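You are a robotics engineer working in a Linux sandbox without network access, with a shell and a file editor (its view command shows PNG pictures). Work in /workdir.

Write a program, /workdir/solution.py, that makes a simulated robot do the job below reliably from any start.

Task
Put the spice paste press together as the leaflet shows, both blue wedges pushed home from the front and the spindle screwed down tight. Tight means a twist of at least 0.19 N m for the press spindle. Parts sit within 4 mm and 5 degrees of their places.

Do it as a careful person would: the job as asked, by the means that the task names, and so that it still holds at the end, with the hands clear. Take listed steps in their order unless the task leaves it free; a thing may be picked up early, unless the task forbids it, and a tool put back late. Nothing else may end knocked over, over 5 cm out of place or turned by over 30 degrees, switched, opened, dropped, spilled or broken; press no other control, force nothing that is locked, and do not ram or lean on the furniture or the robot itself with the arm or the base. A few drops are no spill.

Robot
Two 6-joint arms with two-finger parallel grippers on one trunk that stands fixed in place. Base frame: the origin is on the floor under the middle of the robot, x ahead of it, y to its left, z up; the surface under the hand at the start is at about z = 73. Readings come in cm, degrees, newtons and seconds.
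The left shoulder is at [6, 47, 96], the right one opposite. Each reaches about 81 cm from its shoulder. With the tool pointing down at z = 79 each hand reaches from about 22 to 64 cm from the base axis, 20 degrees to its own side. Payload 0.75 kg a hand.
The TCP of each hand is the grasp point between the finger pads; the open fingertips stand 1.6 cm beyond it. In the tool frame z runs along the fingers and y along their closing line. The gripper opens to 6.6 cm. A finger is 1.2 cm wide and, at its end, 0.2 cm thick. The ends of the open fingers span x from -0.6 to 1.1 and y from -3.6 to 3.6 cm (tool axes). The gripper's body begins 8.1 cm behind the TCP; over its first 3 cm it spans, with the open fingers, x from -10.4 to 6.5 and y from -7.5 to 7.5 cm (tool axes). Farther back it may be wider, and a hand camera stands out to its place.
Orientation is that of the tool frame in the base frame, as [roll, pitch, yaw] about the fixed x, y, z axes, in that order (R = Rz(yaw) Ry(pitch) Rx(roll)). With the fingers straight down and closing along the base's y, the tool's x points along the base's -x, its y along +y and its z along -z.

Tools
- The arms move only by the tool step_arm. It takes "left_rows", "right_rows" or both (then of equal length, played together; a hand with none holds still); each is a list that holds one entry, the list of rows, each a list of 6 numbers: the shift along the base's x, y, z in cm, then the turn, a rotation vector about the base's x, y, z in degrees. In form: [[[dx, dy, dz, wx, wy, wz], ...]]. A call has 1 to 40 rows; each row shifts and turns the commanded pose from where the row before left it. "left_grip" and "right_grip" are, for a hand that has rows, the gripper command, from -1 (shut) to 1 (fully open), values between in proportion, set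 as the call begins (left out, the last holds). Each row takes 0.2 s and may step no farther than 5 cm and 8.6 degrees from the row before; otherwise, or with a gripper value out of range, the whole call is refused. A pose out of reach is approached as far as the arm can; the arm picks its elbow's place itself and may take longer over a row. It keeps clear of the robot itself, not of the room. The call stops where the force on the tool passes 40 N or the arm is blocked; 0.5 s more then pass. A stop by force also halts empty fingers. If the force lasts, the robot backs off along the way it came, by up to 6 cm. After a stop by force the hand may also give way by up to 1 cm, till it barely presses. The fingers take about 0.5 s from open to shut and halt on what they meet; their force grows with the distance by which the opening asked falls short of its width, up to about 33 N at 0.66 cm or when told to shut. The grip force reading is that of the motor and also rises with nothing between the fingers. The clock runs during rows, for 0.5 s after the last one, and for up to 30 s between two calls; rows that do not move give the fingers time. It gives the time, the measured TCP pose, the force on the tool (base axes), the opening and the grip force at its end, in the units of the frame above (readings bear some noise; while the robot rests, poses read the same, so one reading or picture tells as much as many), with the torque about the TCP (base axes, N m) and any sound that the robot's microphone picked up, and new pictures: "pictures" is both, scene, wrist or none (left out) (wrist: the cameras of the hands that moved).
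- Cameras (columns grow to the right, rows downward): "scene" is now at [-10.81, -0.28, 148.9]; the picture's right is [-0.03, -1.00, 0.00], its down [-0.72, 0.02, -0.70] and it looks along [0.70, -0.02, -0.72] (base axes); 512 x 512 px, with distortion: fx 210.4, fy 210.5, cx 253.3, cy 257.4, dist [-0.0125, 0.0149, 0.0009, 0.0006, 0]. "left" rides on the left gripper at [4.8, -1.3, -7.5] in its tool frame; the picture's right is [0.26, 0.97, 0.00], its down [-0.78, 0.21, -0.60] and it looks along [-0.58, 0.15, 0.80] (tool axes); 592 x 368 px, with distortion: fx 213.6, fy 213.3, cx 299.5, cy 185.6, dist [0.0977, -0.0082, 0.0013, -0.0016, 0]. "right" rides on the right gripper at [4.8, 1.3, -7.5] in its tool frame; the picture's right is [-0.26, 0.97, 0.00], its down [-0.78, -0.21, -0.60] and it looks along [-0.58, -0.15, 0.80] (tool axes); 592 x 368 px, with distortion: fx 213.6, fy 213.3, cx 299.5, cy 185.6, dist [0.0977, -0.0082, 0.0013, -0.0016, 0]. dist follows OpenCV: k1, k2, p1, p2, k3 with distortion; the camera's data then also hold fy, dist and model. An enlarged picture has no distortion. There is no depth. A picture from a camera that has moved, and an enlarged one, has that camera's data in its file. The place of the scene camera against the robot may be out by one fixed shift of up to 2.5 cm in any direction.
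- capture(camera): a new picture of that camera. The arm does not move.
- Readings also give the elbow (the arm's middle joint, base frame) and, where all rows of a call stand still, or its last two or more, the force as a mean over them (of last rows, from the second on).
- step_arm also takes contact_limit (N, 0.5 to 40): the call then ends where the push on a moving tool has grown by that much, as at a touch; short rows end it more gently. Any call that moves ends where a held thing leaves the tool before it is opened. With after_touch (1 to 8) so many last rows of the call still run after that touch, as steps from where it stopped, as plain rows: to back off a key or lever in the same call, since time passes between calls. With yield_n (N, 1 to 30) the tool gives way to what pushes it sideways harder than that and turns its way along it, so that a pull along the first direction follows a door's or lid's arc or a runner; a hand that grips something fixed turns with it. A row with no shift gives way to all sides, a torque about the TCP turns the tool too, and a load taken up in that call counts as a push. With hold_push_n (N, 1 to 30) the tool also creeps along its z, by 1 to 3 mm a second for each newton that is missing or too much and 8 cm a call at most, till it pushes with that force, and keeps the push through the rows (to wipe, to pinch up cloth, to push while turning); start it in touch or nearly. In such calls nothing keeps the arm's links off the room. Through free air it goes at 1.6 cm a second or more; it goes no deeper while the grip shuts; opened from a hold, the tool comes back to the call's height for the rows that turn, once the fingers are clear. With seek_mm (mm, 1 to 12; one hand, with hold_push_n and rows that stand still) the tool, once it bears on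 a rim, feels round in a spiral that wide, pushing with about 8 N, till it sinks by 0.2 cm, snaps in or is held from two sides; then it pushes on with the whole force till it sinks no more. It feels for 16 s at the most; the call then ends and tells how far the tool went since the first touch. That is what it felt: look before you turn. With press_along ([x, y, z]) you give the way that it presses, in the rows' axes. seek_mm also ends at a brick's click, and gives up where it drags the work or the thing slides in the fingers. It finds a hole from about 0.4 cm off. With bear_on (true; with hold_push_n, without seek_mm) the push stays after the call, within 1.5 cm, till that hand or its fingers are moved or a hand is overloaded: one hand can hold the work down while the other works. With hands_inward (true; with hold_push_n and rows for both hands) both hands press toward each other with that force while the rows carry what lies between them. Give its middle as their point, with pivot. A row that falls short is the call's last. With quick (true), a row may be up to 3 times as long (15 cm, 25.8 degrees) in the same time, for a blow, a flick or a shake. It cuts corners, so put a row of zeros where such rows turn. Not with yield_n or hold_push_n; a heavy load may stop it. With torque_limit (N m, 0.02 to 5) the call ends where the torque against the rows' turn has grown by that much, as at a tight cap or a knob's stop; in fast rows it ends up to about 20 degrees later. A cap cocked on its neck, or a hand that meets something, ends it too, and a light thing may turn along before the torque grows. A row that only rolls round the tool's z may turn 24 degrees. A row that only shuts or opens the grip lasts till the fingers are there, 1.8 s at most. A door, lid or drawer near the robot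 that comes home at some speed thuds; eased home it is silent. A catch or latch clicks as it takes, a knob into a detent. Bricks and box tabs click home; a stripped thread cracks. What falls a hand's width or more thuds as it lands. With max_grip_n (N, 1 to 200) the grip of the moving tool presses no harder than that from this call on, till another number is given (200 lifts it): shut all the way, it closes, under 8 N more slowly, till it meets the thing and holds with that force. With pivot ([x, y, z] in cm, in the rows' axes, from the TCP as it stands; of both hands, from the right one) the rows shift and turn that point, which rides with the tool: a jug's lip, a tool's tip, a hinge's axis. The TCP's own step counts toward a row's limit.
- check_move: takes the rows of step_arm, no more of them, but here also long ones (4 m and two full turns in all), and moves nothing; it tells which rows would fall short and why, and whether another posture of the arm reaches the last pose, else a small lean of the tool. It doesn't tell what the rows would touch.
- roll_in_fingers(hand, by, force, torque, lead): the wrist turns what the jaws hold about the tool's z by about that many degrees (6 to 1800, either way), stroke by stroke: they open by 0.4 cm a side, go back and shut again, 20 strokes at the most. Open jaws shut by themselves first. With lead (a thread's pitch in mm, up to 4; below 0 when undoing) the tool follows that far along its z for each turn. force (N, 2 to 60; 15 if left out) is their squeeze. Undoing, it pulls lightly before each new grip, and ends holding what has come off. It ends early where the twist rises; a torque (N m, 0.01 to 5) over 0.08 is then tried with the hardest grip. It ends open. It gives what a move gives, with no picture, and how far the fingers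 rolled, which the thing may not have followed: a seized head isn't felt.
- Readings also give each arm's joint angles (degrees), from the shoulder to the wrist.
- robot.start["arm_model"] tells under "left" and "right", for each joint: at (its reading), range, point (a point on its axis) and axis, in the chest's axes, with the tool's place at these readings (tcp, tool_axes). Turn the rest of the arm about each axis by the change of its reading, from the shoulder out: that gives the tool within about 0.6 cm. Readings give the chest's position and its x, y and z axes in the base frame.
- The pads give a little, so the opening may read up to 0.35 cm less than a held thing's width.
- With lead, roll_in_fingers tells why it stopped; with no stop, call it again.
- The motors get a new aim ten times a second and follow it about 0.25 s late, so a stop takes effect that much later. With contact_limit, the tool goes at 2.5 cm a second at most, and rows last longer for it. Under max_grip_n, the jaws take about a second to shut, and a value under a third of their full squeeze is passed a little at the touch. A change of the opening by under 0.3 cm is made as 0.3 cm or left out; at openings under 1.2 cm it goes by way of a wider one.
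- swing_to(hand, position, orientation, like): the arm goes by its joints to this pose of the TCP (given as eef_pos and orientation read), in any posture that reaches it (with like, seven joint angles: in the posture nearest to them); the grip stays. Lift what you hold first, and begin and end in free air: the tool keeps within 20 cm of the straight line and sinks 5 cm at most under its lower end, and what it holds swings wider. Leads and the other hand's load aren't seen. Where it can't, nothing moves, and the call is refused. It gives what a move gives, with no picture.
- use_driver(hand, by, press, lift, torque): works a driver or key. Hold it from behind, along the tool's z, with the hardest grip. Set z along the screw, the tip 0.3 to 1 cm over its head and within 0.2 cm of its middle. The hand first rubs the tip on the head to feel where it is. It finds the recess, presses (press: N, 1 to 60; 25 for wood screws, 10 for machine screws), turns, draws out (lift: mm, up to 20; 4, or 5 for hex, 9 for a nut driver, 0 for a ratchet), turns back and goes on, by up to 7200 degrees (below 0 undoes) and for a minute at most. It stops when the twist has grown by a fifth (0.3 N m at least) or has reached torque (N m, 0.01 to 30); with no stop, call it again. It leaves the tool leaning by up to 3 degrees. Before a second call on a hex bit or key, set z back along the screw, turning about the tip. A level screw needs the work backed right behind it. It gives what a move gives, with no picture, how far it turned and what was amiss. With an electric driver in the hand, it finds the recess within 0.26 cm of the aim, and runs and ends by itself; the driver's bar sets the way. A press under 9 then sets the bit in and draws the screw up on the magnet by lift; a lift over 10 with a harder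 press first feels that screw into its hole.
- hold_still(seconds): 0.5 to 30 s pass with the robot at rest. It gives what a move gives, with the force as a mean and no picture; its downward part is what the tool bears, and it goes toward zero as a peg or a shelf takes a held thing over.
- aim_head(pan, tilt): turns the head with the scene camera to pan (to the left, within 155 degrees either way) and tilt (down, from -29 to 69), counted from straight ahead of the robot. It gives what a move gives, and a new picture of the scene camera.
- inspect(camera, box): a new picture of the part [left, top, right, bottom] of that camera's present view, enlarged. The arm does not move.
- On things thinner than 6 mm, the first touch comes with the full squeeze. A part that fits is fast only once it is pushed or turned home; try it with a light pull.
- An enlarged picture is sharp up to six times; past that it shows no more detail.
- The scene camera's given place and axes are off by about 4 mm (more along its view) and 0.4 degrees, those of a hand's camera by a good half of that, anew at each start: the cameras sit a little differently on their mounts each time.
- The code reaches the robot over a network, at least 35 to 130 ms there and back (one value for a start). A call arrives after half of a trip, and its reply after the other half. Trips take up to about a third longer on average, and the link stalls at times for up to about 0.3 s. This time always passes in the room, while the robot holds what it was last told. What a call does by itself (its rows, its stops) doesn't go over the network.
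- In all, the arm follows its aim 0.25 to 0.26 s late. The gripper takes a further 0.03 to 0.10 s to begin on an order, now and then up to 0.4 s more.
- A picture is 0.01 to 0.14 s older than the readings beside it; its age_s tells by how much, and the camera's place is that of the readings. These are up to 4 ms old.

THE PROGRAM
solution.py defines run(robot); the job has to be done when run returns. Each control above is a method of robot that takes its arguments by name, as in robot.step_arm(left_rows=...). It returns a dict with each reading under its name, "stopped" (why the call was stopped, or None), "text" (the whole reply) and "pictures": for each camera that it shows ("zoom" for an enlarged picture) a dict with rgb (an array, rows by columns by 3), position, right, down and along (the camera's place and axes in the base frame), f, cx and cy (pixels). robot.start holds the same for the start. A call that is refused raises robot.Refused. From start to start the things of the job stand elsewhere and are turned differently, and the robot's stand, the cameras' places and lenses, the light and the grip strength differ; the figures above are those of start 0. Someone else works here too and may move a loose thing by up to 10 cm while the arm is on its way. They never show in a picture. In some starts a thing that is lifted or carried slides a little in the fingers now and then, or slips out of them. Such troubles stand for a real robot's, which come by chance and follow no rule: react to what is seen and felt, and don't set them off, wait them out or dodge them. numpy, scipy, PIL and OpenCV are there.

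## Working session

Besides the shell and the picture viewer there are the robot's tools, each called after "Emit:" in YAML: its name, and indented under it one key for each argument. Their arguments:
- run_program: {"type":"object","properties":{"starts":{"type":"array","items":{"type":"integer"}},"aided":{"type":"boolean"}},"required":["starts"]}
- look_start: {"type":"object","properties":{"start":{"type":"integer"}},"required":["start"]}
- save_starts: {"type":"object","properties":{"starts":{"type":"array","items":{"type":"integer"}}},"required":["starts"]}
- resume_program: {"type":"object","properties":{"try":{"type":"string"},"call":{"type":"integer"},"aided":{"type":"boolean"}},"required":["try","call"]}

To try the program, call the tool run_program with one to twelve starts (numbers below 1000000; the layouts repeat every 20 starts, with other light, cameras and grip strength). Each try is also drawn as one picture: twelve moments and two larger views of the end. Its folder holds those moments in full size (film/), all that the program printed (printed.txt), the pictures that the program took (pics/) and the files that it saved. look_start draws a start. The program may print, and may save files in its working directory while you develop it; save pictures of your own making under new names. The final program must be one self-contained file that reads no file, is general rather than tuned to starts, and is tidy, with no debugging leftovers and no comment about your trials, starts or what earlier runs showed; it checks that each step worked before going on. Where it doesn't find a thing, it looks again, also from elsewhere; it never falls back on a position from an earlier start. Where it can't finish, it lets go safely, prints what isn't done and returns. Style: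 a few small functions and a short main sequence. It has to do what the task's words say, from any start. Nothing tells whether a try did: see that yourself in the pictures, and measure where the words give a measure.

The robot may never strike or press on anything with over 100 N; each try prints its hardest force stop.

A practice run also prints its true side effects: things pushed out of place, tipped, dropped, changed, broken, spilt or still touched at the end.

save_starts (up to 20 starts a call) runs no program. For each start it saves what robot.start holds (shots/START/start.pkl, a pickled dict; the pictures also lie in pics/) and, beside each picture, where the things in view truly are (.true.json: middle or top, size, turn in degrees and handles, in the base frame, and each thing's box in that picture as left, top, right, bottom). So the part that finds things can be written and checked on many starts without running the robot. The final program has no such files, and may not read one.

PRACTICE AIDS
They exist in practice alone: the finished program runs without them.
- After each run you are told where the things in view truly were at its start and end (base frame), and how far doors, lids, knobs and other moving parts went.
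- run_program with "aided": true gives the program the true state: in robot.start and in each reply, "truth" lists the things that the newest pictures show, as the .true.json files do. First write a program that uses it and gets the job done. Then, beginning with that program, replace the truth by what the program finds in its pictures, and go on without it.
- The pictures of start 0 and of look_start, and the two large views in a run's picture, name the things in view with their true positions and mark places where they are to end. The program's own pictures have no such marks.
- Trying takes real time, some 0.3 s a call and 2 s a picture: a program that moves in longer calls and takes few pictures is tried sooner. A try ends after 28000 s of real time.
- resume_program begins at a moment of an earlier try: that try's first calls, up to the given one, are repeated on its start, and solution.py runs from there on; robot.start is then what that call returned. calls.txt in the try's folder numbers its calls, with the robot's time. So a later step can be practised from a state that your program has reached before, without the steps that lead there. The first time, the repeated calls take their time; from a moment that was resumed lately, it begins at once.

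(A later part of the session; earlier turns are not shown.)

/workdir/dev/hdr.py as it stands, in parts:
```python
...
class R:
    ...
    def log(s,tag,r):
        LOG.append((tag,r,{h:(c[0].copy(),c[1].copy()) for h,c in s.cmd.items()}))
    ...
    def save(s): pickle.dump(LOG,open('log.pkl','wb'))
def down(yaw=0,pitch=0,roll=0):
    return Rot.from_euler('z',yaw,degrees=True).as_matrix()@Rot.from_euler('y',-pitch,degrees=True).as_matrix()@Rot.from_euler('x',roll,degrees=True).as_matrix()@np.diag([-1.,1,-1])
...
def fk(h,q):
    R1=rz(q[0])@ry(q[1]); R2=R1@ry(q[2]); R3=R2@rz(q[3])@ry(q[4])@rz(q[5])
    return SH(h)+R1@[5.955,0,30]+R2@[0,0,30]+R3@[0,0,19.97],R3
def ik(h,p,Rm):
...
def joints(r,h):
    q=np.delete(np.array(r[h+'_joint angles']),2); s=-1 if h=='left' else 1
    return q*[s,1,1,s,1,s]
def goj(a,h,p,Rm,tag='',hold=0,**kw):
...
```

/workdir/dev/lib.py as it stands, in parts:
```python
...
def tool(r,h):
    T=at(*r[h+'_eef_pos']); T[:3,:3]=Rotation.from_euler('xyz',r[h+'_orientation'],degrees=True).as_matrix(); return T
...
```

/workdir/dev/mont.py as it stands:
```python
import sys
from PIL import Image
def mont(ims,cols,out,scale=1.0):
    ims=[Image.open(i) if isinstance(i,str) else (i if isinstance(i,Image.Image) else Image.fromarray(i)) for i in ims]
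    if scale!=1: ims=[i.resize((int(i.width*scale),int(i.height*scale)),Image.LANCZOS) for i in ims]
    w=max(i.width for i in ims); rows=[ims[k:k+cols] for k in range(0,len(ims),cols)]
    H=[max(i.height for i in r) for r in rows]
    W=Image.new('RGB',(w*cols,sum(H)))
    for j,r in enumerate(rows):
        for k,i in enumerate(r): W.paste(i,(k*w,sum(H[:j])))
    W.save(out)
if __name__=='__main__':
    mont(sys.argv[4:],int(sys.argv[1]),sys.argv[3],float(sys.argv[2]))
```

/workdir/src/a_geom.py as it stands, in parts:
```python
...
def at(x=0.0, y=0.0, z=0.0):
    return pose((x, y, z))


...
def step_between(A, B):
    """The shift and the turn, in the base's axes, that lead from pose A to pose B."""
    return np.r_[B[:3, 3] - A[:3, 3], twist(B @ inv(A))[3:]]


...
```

View /tmp/a.png

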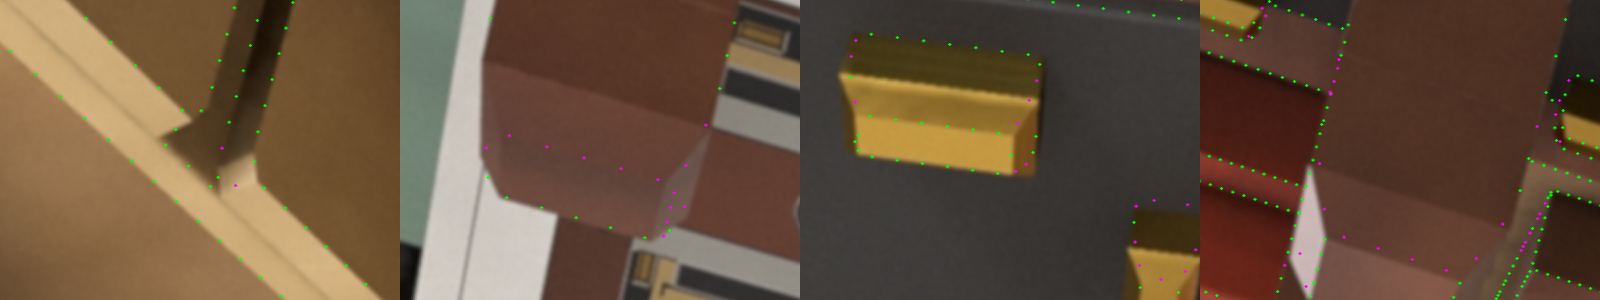

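Emit:
run_program:
  starts: [0,4,9]

```text
start 0: the program ran to its end; ended at 93 s after 90 calls; force stops 0; side effects: none; picture: runs/009_start0/film.png
truly, at the start (base frame, cm): paste press base middle [52.0, 2.0, 80.7], turned -90.0 degrees; mould frame middle [64.2, 37.5, 75.5], turned -90.0 degrees; long divider middle [54.5, 37.5, 75.5], turned -90.0 degrees; short divider middle [48.8, 37.5, 75.5], turned -90.0 degrees; red press block middle [48.4, -17.4, 76.1], turned 2.0 degrees; red press block middle [49.0, -32.2, 76.1], turned 2.0 degrees; black press block middle [48.7, -24.8, 76.1], turned 2.0 degrees; black press block middle [49.3, -39.6, 76.1], turned 2.0 degrees; pressure plate middle [66.0, -27.7, 74.9], turned -88.0 degrees; press beam middle [57.5, -28.1, 74.9], turned -88.0 degrees; locking wedge middle [51.9, 25.0, 74.7], turned -90.0 degrees; locking wedge middle [51.9, 19.8, 74.7], turned -90.0 degrees; press spindle middle [64.5, 22.0, 77.9], turned -90.0 degrees; parts board middle [58.0, 31.5, 75.4], turned -90.0 degrees; parts board middle [57.5, -28.1, 73.4], turned -88.0 degrees
truly, at the end (base frame, cm): paste press base middle [52.0, 2.0, 80.7], turned -90.0 degrees; mould frame middle [64.2, 37.5, 75.5], turned -90.0 degrees; long divider middle [54.5, 37.5, 75.5], turned -90.0 degrees; short divider middle [48.8, 37.5, 75.5], turned -90.0 degrees; red press block middle [48.4, -17.4, 76.1], turned 2.0 degrees; red press block middle [49.0, -32.2, 76.1], turned 2.0 degrees; black press block middle [48.7, -24.8, 76.1], turned 2.0 degrees; black press block middle [49.3, -39.6, 76.1], turned 2.0 degrees; pressure plate middle [66.0, -27.7, 74.9], turned -88.0 degrees; press beam middle [57.5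, -28.1, 74.9], turned -88.0 degrees; locking wedge middle [51.9, 25.0, 74.7], turned -90.0 degrees; locking wedge middle [51.9, 19.8, 74.7], turned -90.0 degrees; press spindle middle [64.5, 22.0, 77.9], turned -90.0 degrees; parts board middle [58.0, 31.5, 75.4], turned -90.0 degrees; parts board middle [57.5, -28.1, 73.4], turned -88.0 degrees

start 4: the program ran to its end; ended at 93 s after 90 calls; force stops 0; side effects: none; picture: runs/009_start4/film.png
truly, at the start (base frame, cm): paste press base middle [57.0, 2.0, 80.7], turned -90.0 degrees; mould frame middle [69.2, 37.5, 75.5], turned -90.0 degrees; long divider middle [59.5, 37.5, 75.5], turned -90.0 degrees; short divider middle [53.8, 37.5, 75.5], turned -90.0 degrees; red press block middle [53.8, -17.9, 76.1], turned -2.0 degrees; red press block middle [53.3, -32.7, 76.1], turned -2.0 degrees; black press block middle [53.5, -25.3, 76.1], turned -2.0 degrees; black press block middle [53.0, -40.1, 76.1], turned -2.0 degrees; pressure plate middle [70.6, -29.6, 74.9], turned -92.0 degrees; press beam middle [62.1, -29.3, 74.9], turned -92.0 degrees; locking wedge middle [56.9, 25.0, 74.7], turned -90.0 degrees; locking wedge middle [56.9, 19.8, 74.7], turned -90.0 degrees; press spindle middle [69.5, 22.0, 77.9], turned -90.0 degrees; parts board middle [63.0, 31.5, 75.4], turned -90.0 degrees
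truly, at the end (base frame, cm): paste press base middle [57.0, 2.0, 80.7], turned -90.0 degrees; mould frame middle [69.2, 37.5, 75.5], turned -90.0 degrees; long divider middle [59.5, 37.5, 75.5], turned -90.0 degrees; red press block middle [53.8, -17.9, 76.1], turned -2.0 degrees; red press block middle [53.3, -32.7, 76.1], turned -2.0 degrees; black press block middle [53.5, -25.3, 76.1], turned -2.0 degrees; black press block middle [53.0, -40.1, 76.1], turned -2.0 degrees; pressure plate middle [70.6, -29.6, 74.9], turned -92.0 degrees; press beam middle [62.1, -29.3, 74.9], turned -92.0 degrees; locking wedge middle [56.9, 25.0, 74.7], turned -90.0 degrees; press spindle middle [69.5, 22.0, 77.9], turned -90.0 degrees; parts board middle [63.0, 31.5, 75.4], turned -90.0 degrees; parts board middle [62.1, -29.3, 73.4], turned -92.0 degrees

start 9: the program ran to its end; ended at 93 s after 90 calls; force stops 0; side effects: none; picture: runs/009_start9/film.png
truly, at the start (base frame, cm): paste press base middle [52.0, 7.0, 80.7], turned -90.0 degrees; mould frame middle [64.2, 42.5, 75.5], turned -90.0 degrees; long divider middle [54.5, 42.5, 75.5], turned -90.0 degrees; short divider middle [48.8, 42.5, 75.5], turned -90.0 degrees; red press block middle [49.4, -13.2, 76.1], turned -2.0 degrees; red press block middle [48.9, -28.0, 76.1], turned -2.0 degrees; black press block middle [49.1, -20.6, 76.1], turned -2.0 degrees; black press block middle [48.7, -35.4, 76.1], turned -2.0 degrees; pressure plate middle [66.2, -24.9, 74.9], turned -92.0 degrees; press beam middle [57.7, -24.6, 74.9], turned -92.0 degrees; locking wedge middle [51.9, 30.0, 74.7], turned -90.0 degrees; locking wedge middle [51.9, 24.8, 74.7], turned -90.0 degrees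; press spindle middle [64.5, 27.0, 77.9], turned -90.0 degrees; parts board middle [57.7, -24.6, 73.4], turned -92.0 degrees
truly, at the end (base frame, cm): paste press base middle [52.0, 7.0, 80.7], turned -90.0 degrees; mould frame middle [64.2, 42.5, 75.5], turned -90.0 degrees; short divider middle [48.8, 42.5, 75.5], turned -90.0 degrees; red press block middle [49.4, -13.2, 76.1], turned -2.0 degrees; red press block middle [48.9, -28.0, 76.1], turned -2.0 degrees; black press block middle [49.1, -20.6, 76.1], turned -2.0 degrees; black press block middle [48.7, -35.4, 76.1], turned -2.0 degrees; pressure plate middle [66.2, -24.9, 74.9], turned -92.0 degrees; press beam middle [57.7, -24.6, 74.9], turned -92.0 degrees; locking wedge middle [51.9, 30.0, 74.7], turned -90.0 degrees; locking wedge middle [51.9, 24.8, 74.7], turned -90.0 degrees; press spindle middle [64.5, 27.0, 77.9], turned -90.0 degrees; parts board middle [57.7, -24.6, 73.4], turned -92.0 degrees; parts board middle [58.0, 36.5, 75.4], turned -90.0 degrees
```

```bash
cd /workdir; cat > /tmp/t.py <<'EOF'
exec(open('/workdir/dev/lib.py').read())
src=open('dev/hdr.py').read(); exec(src)
L=pickle.load(open('runs/009_start0/log.pkl','rb'))
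k=0
for t,r,c in L:
    if t=='wait' or t.startswith('ax'):
        C=at(*c['left'][0]); C[:3,:3]=c['left'][1]
        if t=='wait': C0=C
        k+=1
        if t in('wait','ax0','ax1','ax2') or k%3==1:
          print(t,r['time'],step_between(C0,C)[:3] if t<'ax3' or t=='wait' else step_between(C0,C)[3:],'meas',step_between(C0,tool(r,'left')),'qerr',(joints(r,'left')-ik('left',*c['left'])).round(1))
EOF
python3 /tmp/t.py
```

```text
wait 33.2 [0. 0. 0.] meas [-0.22  0.24  0.11 -0.1   1.4   0.2 ] qerr [ 0.4 -0.2  0.2 -1.3  0.9  0.6]
wait 34.7 [0. 0. 0.] meas [-0.21  0.23  0.1  -0.1   1.4   0.2 ] qerr [ 0.4 -0.1  0.2 -1.3  0.9  0.6]
wait 36.3 [0. 0. 0.] meas [-0.21  0.22  0.09 -0.1   1.4   0.2 ] qerr [ 0.4 -0.1  0.1 -1.3  0.9  0.6]
wait 37.9 [0. 0. 0.] meas [-0.21  0.21  0.08 -0.1   1.4   0.2 ] qerr [ 0.4 -0.1  0.1 -1.3  0.8  0.6]
ax0 38.6 [0.1 0.  0. ] meas [-0.2   0.21  0.07 -0.1   1.4   0.1 ] qerr [ 0.3 -0.3  0.3 -1.3  0.7  0.6]
ax0 39.4 [0.2 0.  0. ] meas [-0.12  0.19  0.08 -0.2   1.4   0.1 ] qerr [ 0.3 -0.3  0.4 -1.3  0.7  0.6]
ax0 40.2 [0.3 0.  0. ] meas [ 0.01  0.25  0.09 -0.2   1.4   0.2 ] qerr [ 0.3 -0.4  0.6 -1.3  0.5  0.6]
ax0 40.9 [0.2 0.  0. ] meas [ 0.02  0.25  0.09 -0.2   1.4   0.2 ] qerr [ 0.4 -0.3  0.3 -1.3  0.7  0.7]
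ax0 41.7 [0.1 0.  0. ] meas [ 0.02  0.24  0.09 -0.2   1.4   0.2 ] qerr [ 0.5 -0.2  0.1 -1.3  0.8  0.8]
ax0 42.5 [0. 0. 0.] meas [ 0.02  0.24  0.08 -0.2   1.4   0.2 ] qerr [ 0.6 -0.  -0.1 -1.3  0.9  0.9]
ax0 43.2 [-0.1  0.   0. ] meas [ 0.01  0.24  0.07 -0.2   1.4   0.2 ] qerr [ 0.7  0.1 -0.4 -1.3  1.   1. ]
ax0 44.0 [-0.2  0.   0. ] meas [-0.07  0.18  0.08 -0.2   1.4   0.1 ] qerr [ 0.7  0.2 -0.6 -1.3  1.1  1.1]
ax0 44.8 [-0.3  0.   0. ] meas [-0.17  0.18  0.05 -0.2   1.4   0.1 ] qerr [ 0.7  0.3 -0.8 -1.3  1.2  1.1]
ax0 45.5 [-0.2  0.   0. ] meas [-0.18  0.19  0.03 -0.1   1.5  -0.  ] qerr [ 0.6  0.3 -0.5 -1.3  1.   1. ]
ax0 46.3 [-0.1  0.   0. ] meas [-0.19  0.19  0.01 -0.1   1.5  -0.  ] qerr [ 0.5  0.2 -0.3 -1.3  0.9  0.9]
ax0 47.0 [0. 0. 0.] meas [-0.17  0.21  0.   -0.1   1.5   0.1 ] qerr [ 0.4  0.1 -0.  -1.3  0.8  0.8]
ax1 47.8 [0.  0.1 0. ] meas [-0.14  0.22 -0.05 -0.1   1.5   0.1 ] qerr [ 0.5  0.2 -0.4 -1.3  0.9  0.8]
ax1 48.6 [0.  0.2 0. ] meas [-0.14  0.24 -0.07 -0.1   1.5   0.1 ] qerr [ 0.4  0.4 -0.6 -1.3  1.1  0.7]
ax1 49.3 [0.  0.3 0. ] meas [-0.19  0.42 -0.28  0.2   1.7   0.1 ] qerr [ 0.4  0.6 -0.5 -1.3  1.   0.6]
ax1 50.1 [0.  0.2 0. ] meas [-0.2   0.44 -0.3   0.2   1.7   0.2 ] qerr [ 0.5  0.4 -0.1 -1.3  0.9  0.8]
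ax1 50.9 [0.  0.1 0. ] meas [-0.2   0.44 -0.31  0.2   1.7   0.2 ] qerr [ 0.6  0.2  0.2 -1.3  0.7  0.9]
ax1 51.6 [0. 0. 0.] meas [-0.2   0.44 -0.3   0.2   1.7   0.2 ] qerr [ 0.6  0.1  0.5 -1.3  0.6  0.8]
ax1 52.4 [ 0.  -0.1  0. ] meas [-0.17  0.35 -0.16  0.1   1.6   0.1 ] qerr [ 0.6 -0.1  0.5 -1.3  0.6  0.9]
ax1 53.2 [ 0.  -0.2  0. ] meas [-0.11  0.21  0.04 -0.1   1.5   0.1 ] qerr [ 0.6 -0.3  0.4 -1.3  0.7  0.9]
ax1 53.9 [ 0.  -0.3  0. ] meas [-0.04  0.06  0.11 -0.2   1.5   0.1 ] qerr [ 0.7 -0.3  0.2 -1.3  0.8  1. ]
ax1 54.7 [ 0.  -0.2  0. ] meas [-0.04  0.05  0.11 -0.2   1.5   0.1 ] qerr [ 0.6 -0.  -0.2 -1.3  1.   0.9]
ax1 55.5 [ 0.  -0.1  0. ] meas [-0.04  0.05  0.09 -0.2   1.5   0.1 ] qerr [ 0.6  0.2 -0.5 -1.3  1.1  0.9]
ax1 56.2 [0. 0. 0.] meas [-0.11  0.14 -0.01 -0.    1.6   0.1 ] qerr [ 0.5  0.4 -0.5 -1.3  1.2  0.8]
ax2 57.0 [0.  0.  0.1] meas [-0.12  0.15 -0.03 -0.    1.6   0.1 ] qerr [ 0.5  0.4 -0.5 -1.3  1.   0.8]
ax2 57.8 [0.  0.  0.2] meas [-0.12  0.16 -0.04 -0.    1.6   0.1 ] qerr [ 0.5  0.5 -0.3 -1.3  0.9  0.8]
ax2 58.5 [0.  0.  0.3] meas [-0.14  0.19 -0.05  0.1   1.7   0.1 ] qerr [ 0.5  0.6 -0.2 -1.3  0.8  0.8]
ax2 59.3 [0.  0.  0.2] meas [-0.14  0.19 -0.05  0.1   1.7   0.1 ] qerr [ 0.5  0.5 -0.4 -1.3  0.9  0.8]
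ax2 60.0 [0.  0.  0.1] meas [-0.14  0.19 -0.05  0.1   1.7   0.1 ] qerr [ 0.5  0.4 -0.4 -1.3  1.   0.8]
ax2 60.8 [0. 0. 0.] meas [-0.13  0.17 -0.06  0.1   1.6   0.1 ] qerr [ 0.5  0.4 -0.4 -1.3  1.2  0.8]
ax2 61.6 [ 0.   0.  -0.1] meas [-0.13  0.19 -0.1   0.1   1.6   0.1 ] qerr [ 0.5  0.3 -0.5 -1.3  1.2  0.8]
ax2 62.3 [ 0.   0.  -0.2] meas [-0.1   0.14 -0.15 -0.1   1.5   0.1 ] qerr [ 0.5  0.2 -0.5 -1.3  1.1  0.8]
ax2 63.1 [ 0.   0.  -0.3] meas [-0.07  0.14 -0.22 -0.2   1.5   0.1 ] qerr [ 0.5  0.1 -0.4 -1.3  1.   0.8]
ax2 63.9 [ 0.   0.  -0.2] meas [-0.08  0.15 -0.24 -0.2   1.5   0.1 ] qerr [ 0.5  0.2 -0.4 -1.3  0.9  0.8]
ax2 64.6 [ 0.   0.  -0.1] meas [-0.09  0.16 -0.26 -0.2   1.5   0.1 ] qerr [ 0.5  0.3 -0.2 -1.3  0.7  0.8]
ax2 65.4 [0. 0. 0.] meas [-0.09  0.17 -0.27 -0.1   1.5   0.1 ] qerr [ 0.5  0.4 -0.1 -1.4  0.6  0.8]
ax3 67.7 [1.5 0.  0. ] meas [-0.12  0.36  0.08  1.3   1.5   0.02] qerr [ 0.6 -0.3  0.4 -1.4  0.6  1. ]
ax3 70.0 [0. 0. 0.] meas [-0.11  0.15 -0.18  0.4   1.6   0.01] qerr [ 0.4  0.8 -0.9 -1.1  1.6  0.7]
ax3 72.3 [-1.5  0.   0. ] meas [-0.27  0.31 -1.04 -0.2   2.2  -0.  ] qerr [ 0.4  1.6 -0.9 -1.1  1.6  0.7]
ax3 74.6 [0. 0. 0.] meas [-0.12  0.5  -0.68  0.6   1.9   0.01] qerr [ 0.6  0.7  0.2 -1.2  0.8  1. ]
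ax4 76.9 [ 0.   1.5 -0. ] meas [-0.28  0.36 -0.4   0.3   2.8   0.21] qerr [ 0.3 -0.   0.8 -0.9  0.3  0.5]
ax4 79.2 [0. 0. 0.] meas [-0.08  0.27 -0.38  0.2   1.9   0.2 ] qerr [ 0.6  0.7 -0.4 -1.5  1.1  0.9]
ax4 81.5 [ 0.  -1.5  0. ] meas [-0.16  0.34 -0.97  0.7   0.6  -0.1 ] qerr [ 0.6  1.3 -0.4 -1.4  1.   1.1]
ax4 83.8 [0. 0. 0.] meas [-0.43  0.46 -0.89  0.9   1.8  -0.19] qerr [ 0.3  0.7  0.7 -1.   0.5  0.8]
ax5 86.0 [0.  0.  1.5] meas [-0.31  0.35 -0.57  0.78  1.71  1.11] qerr [ 0.3  0.7 -0.  -1.   1.   1. ]
ax5 88.3 [0. 0. 0.] meas [-0.29  0.34 -0.54  0.7   1.7   0.21] qerr [ 0.3  0.7 -0.  -1.   1.   0.4]
ax5 90.6 [ 0.   0.  -1.5] meas [-0.24  0.3  -0.51  0.62  1.59 -1.49] qerr [ 0.3  0.7 -0.1 -1.   1.   0.7]
ax5 92.9 [ 0.  0. -0.] meas [-0.21  0.22 -0.52  0.41  1.5  -0.69] qerr [ 0.3  0.7 -0.1 -1.   0.7  1.3]
```

```bash
cd /workdir; cat > /tmp/t.py <<'EOF'
exec(open('/workdir/dev/lib.py').read())
exec(open('dev/hdr.py').read())
G=pickle.load(open('/tmp/G.pkl','rb'))
L=pickle.load(open('runs/008_start12/log.pkl','rb'))
k=5
for t,r,c in L:
    for h in('left','right'):
        if t not in('start','') and h in r.get('pictures',{}):
            T=G[k][0][0].camera.parent.local; k+=1; Tr=tool(r,h)
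            q=ik(h,Tr[:3,3],Tr[:3,:3]); qt=ik(h,T[:3,3],T[:3,:3])
            print(h[0],q.round(0),'true-read',(qt-q).round(2),'read-cmd',(q-ik(h,*c[h])).round(1),'jr',(joints(r,h)-q).round(1))
EOF
python3 /tmp/t.py
```

```text
l [-8. 46. 49.  0. 77. -8.] true-read [-0.33  0.15 -0.5   1.45  1.31 -1.68] read-cmd [ 0.2 -1.   2.2 -1.  -0.7  0.1] jr [-0.  -0.  -0.  -0.1  0.1  0.1]
l [ -0.  37.  84. -46.  43.  80.] true-read [-0.07  0.36 -0.63  1.78  0.89 -1.93] read-cmd [ 0.7 -1.   0.9 -0.3  2.2  0.1] jr [-0.1  0.   0.   0.1 -0.  -0.1]
l [ 12.  20. 114. -64.  44. 109.] true-read [-0.02  0.27 -0.42  1.77  0.54 -1.82] read-cmd [ 0.6  0.  -0.7  1.6  2.4 -1.9] jr [ 0.   0.  -0.1  0.1  0.  -0.1]
l [ -40.   21.  115.   55.   59. -125.] true-read [-0.64 -0.04 -0.11  0.24  0.69 -1.15] read-cmd [-0.4 -0.9  1.   0.6  0.5  0. ] jr [ 0.   0.   0.  -0.1 -0.1  0. ]
l [-22.  49.  58.  -3.  79. -21.] true-read [-0.15 -0.06 -0.34  0.95  1.36 -1.31] read-cmd [-0.1 -1.9  3.3 -0.5 -1.3 -0. ] jr [-0.   0.1 -0.1 -0.   0.2 -0.1]
l [  2.  36.  94. -57.  65. 119.] true-read [-0.11  0.55 -0.94  1.58  0.68 -1.91] read-cmd [ 0.8  0.5 -0.9  0.9  2.5 -1. ] jr [-0. -0. -0.  0. -0. -0.]
l [-24.  51.  46.   7.  67. -26.] true-read [-0.26 -0.12 -0.02  1.01  1.05 -1.38] read-cmd [ 0.3 -1.8  3.3 -0.9 -1.2  0.7] jr [ 0.   0.2 -0.4  0.   0.2  0.1]
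l [  5.  54.  60. -67.  77. 109.] true-read [-0.26  0.93 -1.7   1.67  0.67 -2.27] read-cmd [ 0.4  0.7 -1.4  0.6  2.3 -1.8] jr [ 0.  -0.   0.2  0.  -0.1  0.1]
l [ -55.   19.  104.   70.   44. -102.] true-read [-0.26 -0.53  0.66  0.76  0.19 -1.44] read-cmd [-0.  -1.6  1.7  0.2 -0.6  0.2] jr [-0.1 -0.   0.1  0.1 -0.   0. ]
l [-15.  33.  80. -60.  66. 101.] true-read [-0.05  0.65 -0.92  1.42  0.79 -1.72] read-cmd [ 0.1 -0.2  0.4  0.2  1.6 -0.8] jr [-0.   0.1 -0.1 -0.   0.  -0. ]
l [-51.  30.  89.  27.  42. -57.] true-read [-0.25 -0.44  0.45  0.68  0.58 -1.22] read-cmd [ 0.3 -1.7  2.1 -0.8 -0.7  1.2] jr [ 0.   0.  -0.  -0.1  0.1  0.3]
r [32. 46. 59.  1. 77. 32.] true-read [ 1.08 -2.39  4.74 -1.   -5.11 -0.25] read-cmd [-0.2 -1.5  2.6  0.5 -0.9 -0.2] jr [ 0.  -0.   0.1 -0.   0.  -0. ]
r [ 57.  27. 110. -72.  47. 120.] true-read [ 1.69 -0.06  1.38 -0.86 -1.95  0.57] read-cmd [ 0.8 -0.8  1.1 -0.2  0.5  0. ] jr [-0.  -0.   0.1 -0.1 -0.   0. ]
r [ -16.   37.   91.   48.   78. -127.] true-read [-0.32 -0.98  2.7  -0.45 -3.66 -2.66] read-cmd [-0.2 -0.  -0.4 -0.5  2.3  1.1] jr [ 0.   0.  -0.1 -0.1 -0.  -0. ]
r [18. 52. 34.  1. 93. 18.] true-read [ 0.94 -5.16  9.99 -1.16 -7.63 -0.53] read-cmd [ 0.1 -3.5  4.3  0.8 -2.1 -0.4] jr [ 0.   0.   0.   0.1  0.  -0.1]
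r [19. 45. 55. -6. 61. 21.] true-read [ 0.94 -2.57  5.17 -1.57 -5.08  0.22] read-cmd [ 0.1 -2.3  2.   0.9 -0.9 -0.8] jr [-0.   0.1 -0.1  0.1  0.1 -0. ]
r [ -14.   53.   60.   50.   79. -109.] true-read [-0.13 -1.89  4.32 -0.32 -4.26 -3.09] read-cmd [-0.2  0.4 -0.3 -0.1  1.9  0.7] jr [-0.   0.1 -0.2 -0.1  0.1  0.1]
r [ 59.  36.  80. -37.  52.  78.] true-read [ 1.5  -0.57  1.91 -1.61 -2.82  0.95] read-cmd [ 0.1 -1.   2.  -0.4 -0.7  0.1] jr [ 0.  -0.1  0.1  0.  -0.  -0. ]
```

```bash
cd /workdir; cat dev/hdr.py > solution.py; cat >> solution.py <<'EOF'
def run(robot):
    a=R(robot)
    def stq(h,q,tag,n=1,hold=0):
        p0,R0=a.cmd[h]; p,Rm=fk(h,q)
        d=np.r_[p-p0,Rot.from_matrix(Rm@R0.T).as_rotvec(degrees=True)]
        a.last=robot.step_arm(**{h+'_rows':[[list(d/n)]*n+[[0]*6]*hold]})
        a.cmd[h]=(p,Rm); a.log(tag,a.last)
    goj(a,'right',[25,-45,105],down())
    h='left'
    for P,Rm in (([35,3,84],down(-90)),([50,30,88],down(-90,0,0))):
        goj(a,h,P,Rm,hold=3)
        q0=ik(h,*a.cmd[h])
        for j in range(6):
            for v in [1,2,3,3.2,3.4,2.4,1.4,0.4,-0.6,-1.6,-2.6,-3.6,-3.8,-4,-3,-2,-1,0]:
                q=q0.copy(); q[j]+=v; stq(h,q,f'j{j}')
            stq(h,q0,f'j{j}',hold=8)
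    a.save()
EOF
```

```text
(no output)
```

Emit:
run_program:
  starts: [0,4]

```text
start 0: the program ran to its end; ended at 205 s after 231 calls; force stops 0; side effects: none; picture: runs/010_start0/film.png
truly, at the start (base frame, cm): paste press base middle [52.0, 2.0, 80.7], turned -90.0 degrees; mould frame middle [64.2, 37.5, 75.5], turned -90.0 degrees; long divider middle [54.5, 37.5, 75.5], turned -90.0 degrees; short divider middle [48.8, 37.5, 75.5], turned -90.0 degrees; red press block middle [48.4, -17.4, 76.1], turned 2.0 degrees; red press block middle [49.0, -32.2, 76.1], turned 2.0 degrees; black press block middle [48.7, -24.8, 76.1], turned 2.0 degrees; black press block middle [49.3, -39.6, 76.1], turned 2.0 degrees; pressure plate middle [66.0, -27.7, 74.9], turned -88.0 degrees; press beam middle [57.5, -28.1, 74.9], turned -88.0 degrees; locking wedge middle [51.9, 25.0, 74.7], turned -90.0 degrees; locking wedge middle [51.9, 19.8, 74.7], turned -90.0 degrees; press spindle middle [64.5, 22.0, 77.9], turned -90.0 degrees; parts board middle [58.0, 31.5, 75.4], turned -90.0 degrees; parts board middle [57.5, -28.1, 73.4], turned -88.0 degrees
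truly, at the end (base frame, cm): paste press base middle [52.0, 2.0, 80.7], turned -90.0 degrees; mould frame middle [64.2, 37.5, 75.5], turned -90.0 degrees; long divider middle [54.5, 37.5, 75.5], turned -90.0 degrees; short divider middle [48.8, 37.5, 75.5], turned -90.0 degrees; red press block middle [48.4, -17.4, 76.1], turned 2.0 degrees; red press block middle [49.0, -32.2, 76.1], turned 2.0 degrees; black press block middle [48.7, -24.8, 76.1], turned 2.0 degrees; black press block middle [49.3, -39.6, 76.1], turned 2.0 degrees; pressure plate middle [66.0, -27.7, 74.9], turned -88.0 degrees; press beam middle [57.5, -28.1, 74.9], turned -88.0 degrees; locking wedge middle [51.9, 25.0, 74.7], turned -90.0 degrees; locking wedge middle [51.9, 19.8, 74.7], turned -90.0 degrees; press spindle middle [64.5, 22.0, 77.9], turned -90.0 degrees; parts board middle [58.0, 31.5, 75.4], turned -90.0 degrees; paste press leaflet middle [82.7, 29.8, 86.3], turned -90.0 degrees

start 4: the program ran to its end; ended at 203 s after 231 calls; force stops 0; side effects: none; picture: runs/010_start4/film.png
truly, at the start (base frame, cm): paste press base middle [57.0, 2.0, 80.7], turned -90.0 degrees; mould frame middle [69.2, 37.5, 75.5], turned -90.0 degrees; long divider middle [59.5, 37.5, 75.5], turned -90.0 degrees; short divider middle [53.8, 37.5, 75.5], turned -90.0 degrees; red press block middle [53.8, -17.9, 76.1], turned -2.0 degrees; red press block middle [53.3, -32.7, 76.1], turned -2.0 degrees; black press block middle [53.5, -25.3, 76.1], turned -2.0 degrees; black press block middle [53.0, -40.1, 76.1], turned -2.0 degrees; pressure plate middle [70.6, -29.6, 74.9], turned -92.0 degrees; press beam middle [62.1, -29.3, 74.9], turned -92.0 degrees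; locking wedge middle [56.9, 25.0, 74.7], turned -90.0 degrees; locking wedge middle [56.9, 19.8, 74.7], turned -90.0 degrees; press spindle middle [69.5, 22.0, 77.9], turned -90.0 degrees; parts board middle [63.0, 31.5, 75.4], turned -90.0 degrees
truly, at the end (base frame, cm): paste press base middle [57.0, 2.0, 80.7], turned -90.0 degrees; mould frame middle [69.2, 37.5, 75.5], turned -90.0 degrees; long divider middle [59.5, 37.5, 75.5], turned -90.0 degrees; short divider middle [53.8, 37.5, 75.5], turned -90.0 degrees; red press block middle [53.8, -17.9, 76.1], turned -2.0 degrees; red press block middle [53.3, -32.7, 76.1], turned -2.0 degrees; black press block middle [53.5, -25.3, 76.1], turned -2.0 degrees; black press block middle [53.0, -40.1, 76.1], turned -2.0 degrees; pressure plate middle [70.6, -29.6, 74.9], turned -92.0 degrees; press beam middle [62.1, -29.3, 74.9], turned -92.0 degrees; locking wedge middle [56.9, 25.0, 74.7], turned -90.0 degrees; locking wedge middle [56.9, 19.8, 74.7], turned -90.0 degrees; press spindle middle [69.5, 22.0, 77.9], turned -90.0 degrees; parts board middle [63.0, 31.5, 75.4], turned -90.0 degrees; paste press leaflet middle [87.5, 30.0, 86.3], turned -90.0 degrees
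```

```bash
cd /workdir && ls -la . src dev runs | head -100
```

```text
.:
total 44
drwxr-xr-x  8 agent agent 4096 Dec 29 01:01 .
drwxr-xr-x 22 root  root  4096 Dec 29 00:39 ..
drwxr-xr-x  2 agent agent 4096 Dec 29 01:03 dev
drwxr-xr-x  2 agent agent 4096 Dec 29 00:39 pics
drwxr-xr-x 23 agent agent 4096 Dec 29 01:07 runs
drwxr-xr-x 22 agent agent 4096 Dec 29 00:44 shots
-rw-r--r--  1 agent agent 6788 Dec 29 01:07 solution.py
drwxr-xr-x  2 agent agent 4096 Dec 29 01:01 src
drwxr-xr-x  3 agent agent 4096 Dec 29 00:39 start0

dev:
total 40
drwxr-xr-x 2 agent agent 4096 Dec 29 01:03 .
drwxr-xr-x 8 agent agent 4096 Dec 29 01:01 ..
-rw-r--r-- 1 agent agent 3074 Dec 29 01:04 D.json
-rw-r--r-- 1 agent agent 6102 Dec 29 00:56 hdr.py
-rw-r--r-- 1 agent agent 4289 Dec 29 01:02 lib.py
-rw-r--r-- 1 agent agent  665 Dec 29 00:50 mont.py
-rw-r--r-- 1 agent agent 4712 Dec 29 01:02 pmodels.py

runs:
total 92
drwxr-xr-x 23 agent agent 4096 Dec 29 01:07 .
drwxr-xr-x  8 agent agent 4096 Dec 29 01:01 ..
drwxr-xr-x  3 agent agent 4096 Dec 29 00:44 002_start1
drwxr-xr-x  4 agent agent 4096 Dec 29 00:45 003_start0
drwxr-xr-x  4 agent agent 4096 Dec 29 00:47 004_start0
drwxr-xr-x  4 agent agent 4096 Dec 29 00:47 004_start1
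drwxr-xr-x  4 agent agent 4096 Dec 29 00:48 004_start2
drwxr-xr-x  4 agent agent 4096 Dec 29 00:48 004_start3
drwxr-xr-x  4 agent agent 4096 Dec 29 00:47 004_start4
drwxr-xr-x  4 agent agent 4096 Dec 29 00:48 004_start5
drwxr-xr-x  4 agent agent 4096 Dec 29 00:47 004_start6
drwxr-xr-x  4 agent agent 4096 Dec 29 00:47 004_start7
drwxr-xr-x  4 agent agent 4096 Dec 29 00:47 004_start8
drwxr-xr-x  4 agent agent 4096 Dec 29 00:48 004_start9
drwxr-xr-x  4 agent agent 4096 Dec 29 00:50 005_start0
drwxr-xr-x  4 agent agent 4096 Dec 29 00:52 006_start0
drwxr-xr-x  4 agent agent 4096 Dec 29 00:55 007_start12
drwxr-xr-x  4 agent agent 4096 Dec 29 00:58 008_start12
drwxr-xr-x  4 agent agent 4096 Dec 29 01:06 009_start0
drwxr-xr-x  4 agent agent 4096 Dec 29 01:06 009_start4
drwxr-xr-x  4 agent agent 4096 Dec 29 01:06 009_start9
drwxr-xr-x  4 agent agent 4096 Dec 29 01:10 010_start0
drwxr-xr-x  4 agent agent 4096 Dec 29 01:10 010_start4

src:
total 24
drwxr-xr-x 2 agent agent 4096 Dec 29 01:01 .
drwxr-xr-x 8 agent agent 4096 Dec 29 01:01 ..
-rw-r--r-- 1 agent agent 6549 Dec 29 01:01 a_geom.py
-rw-r--r-- 1 agent agent 7101 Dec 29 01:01 c_see.py
```

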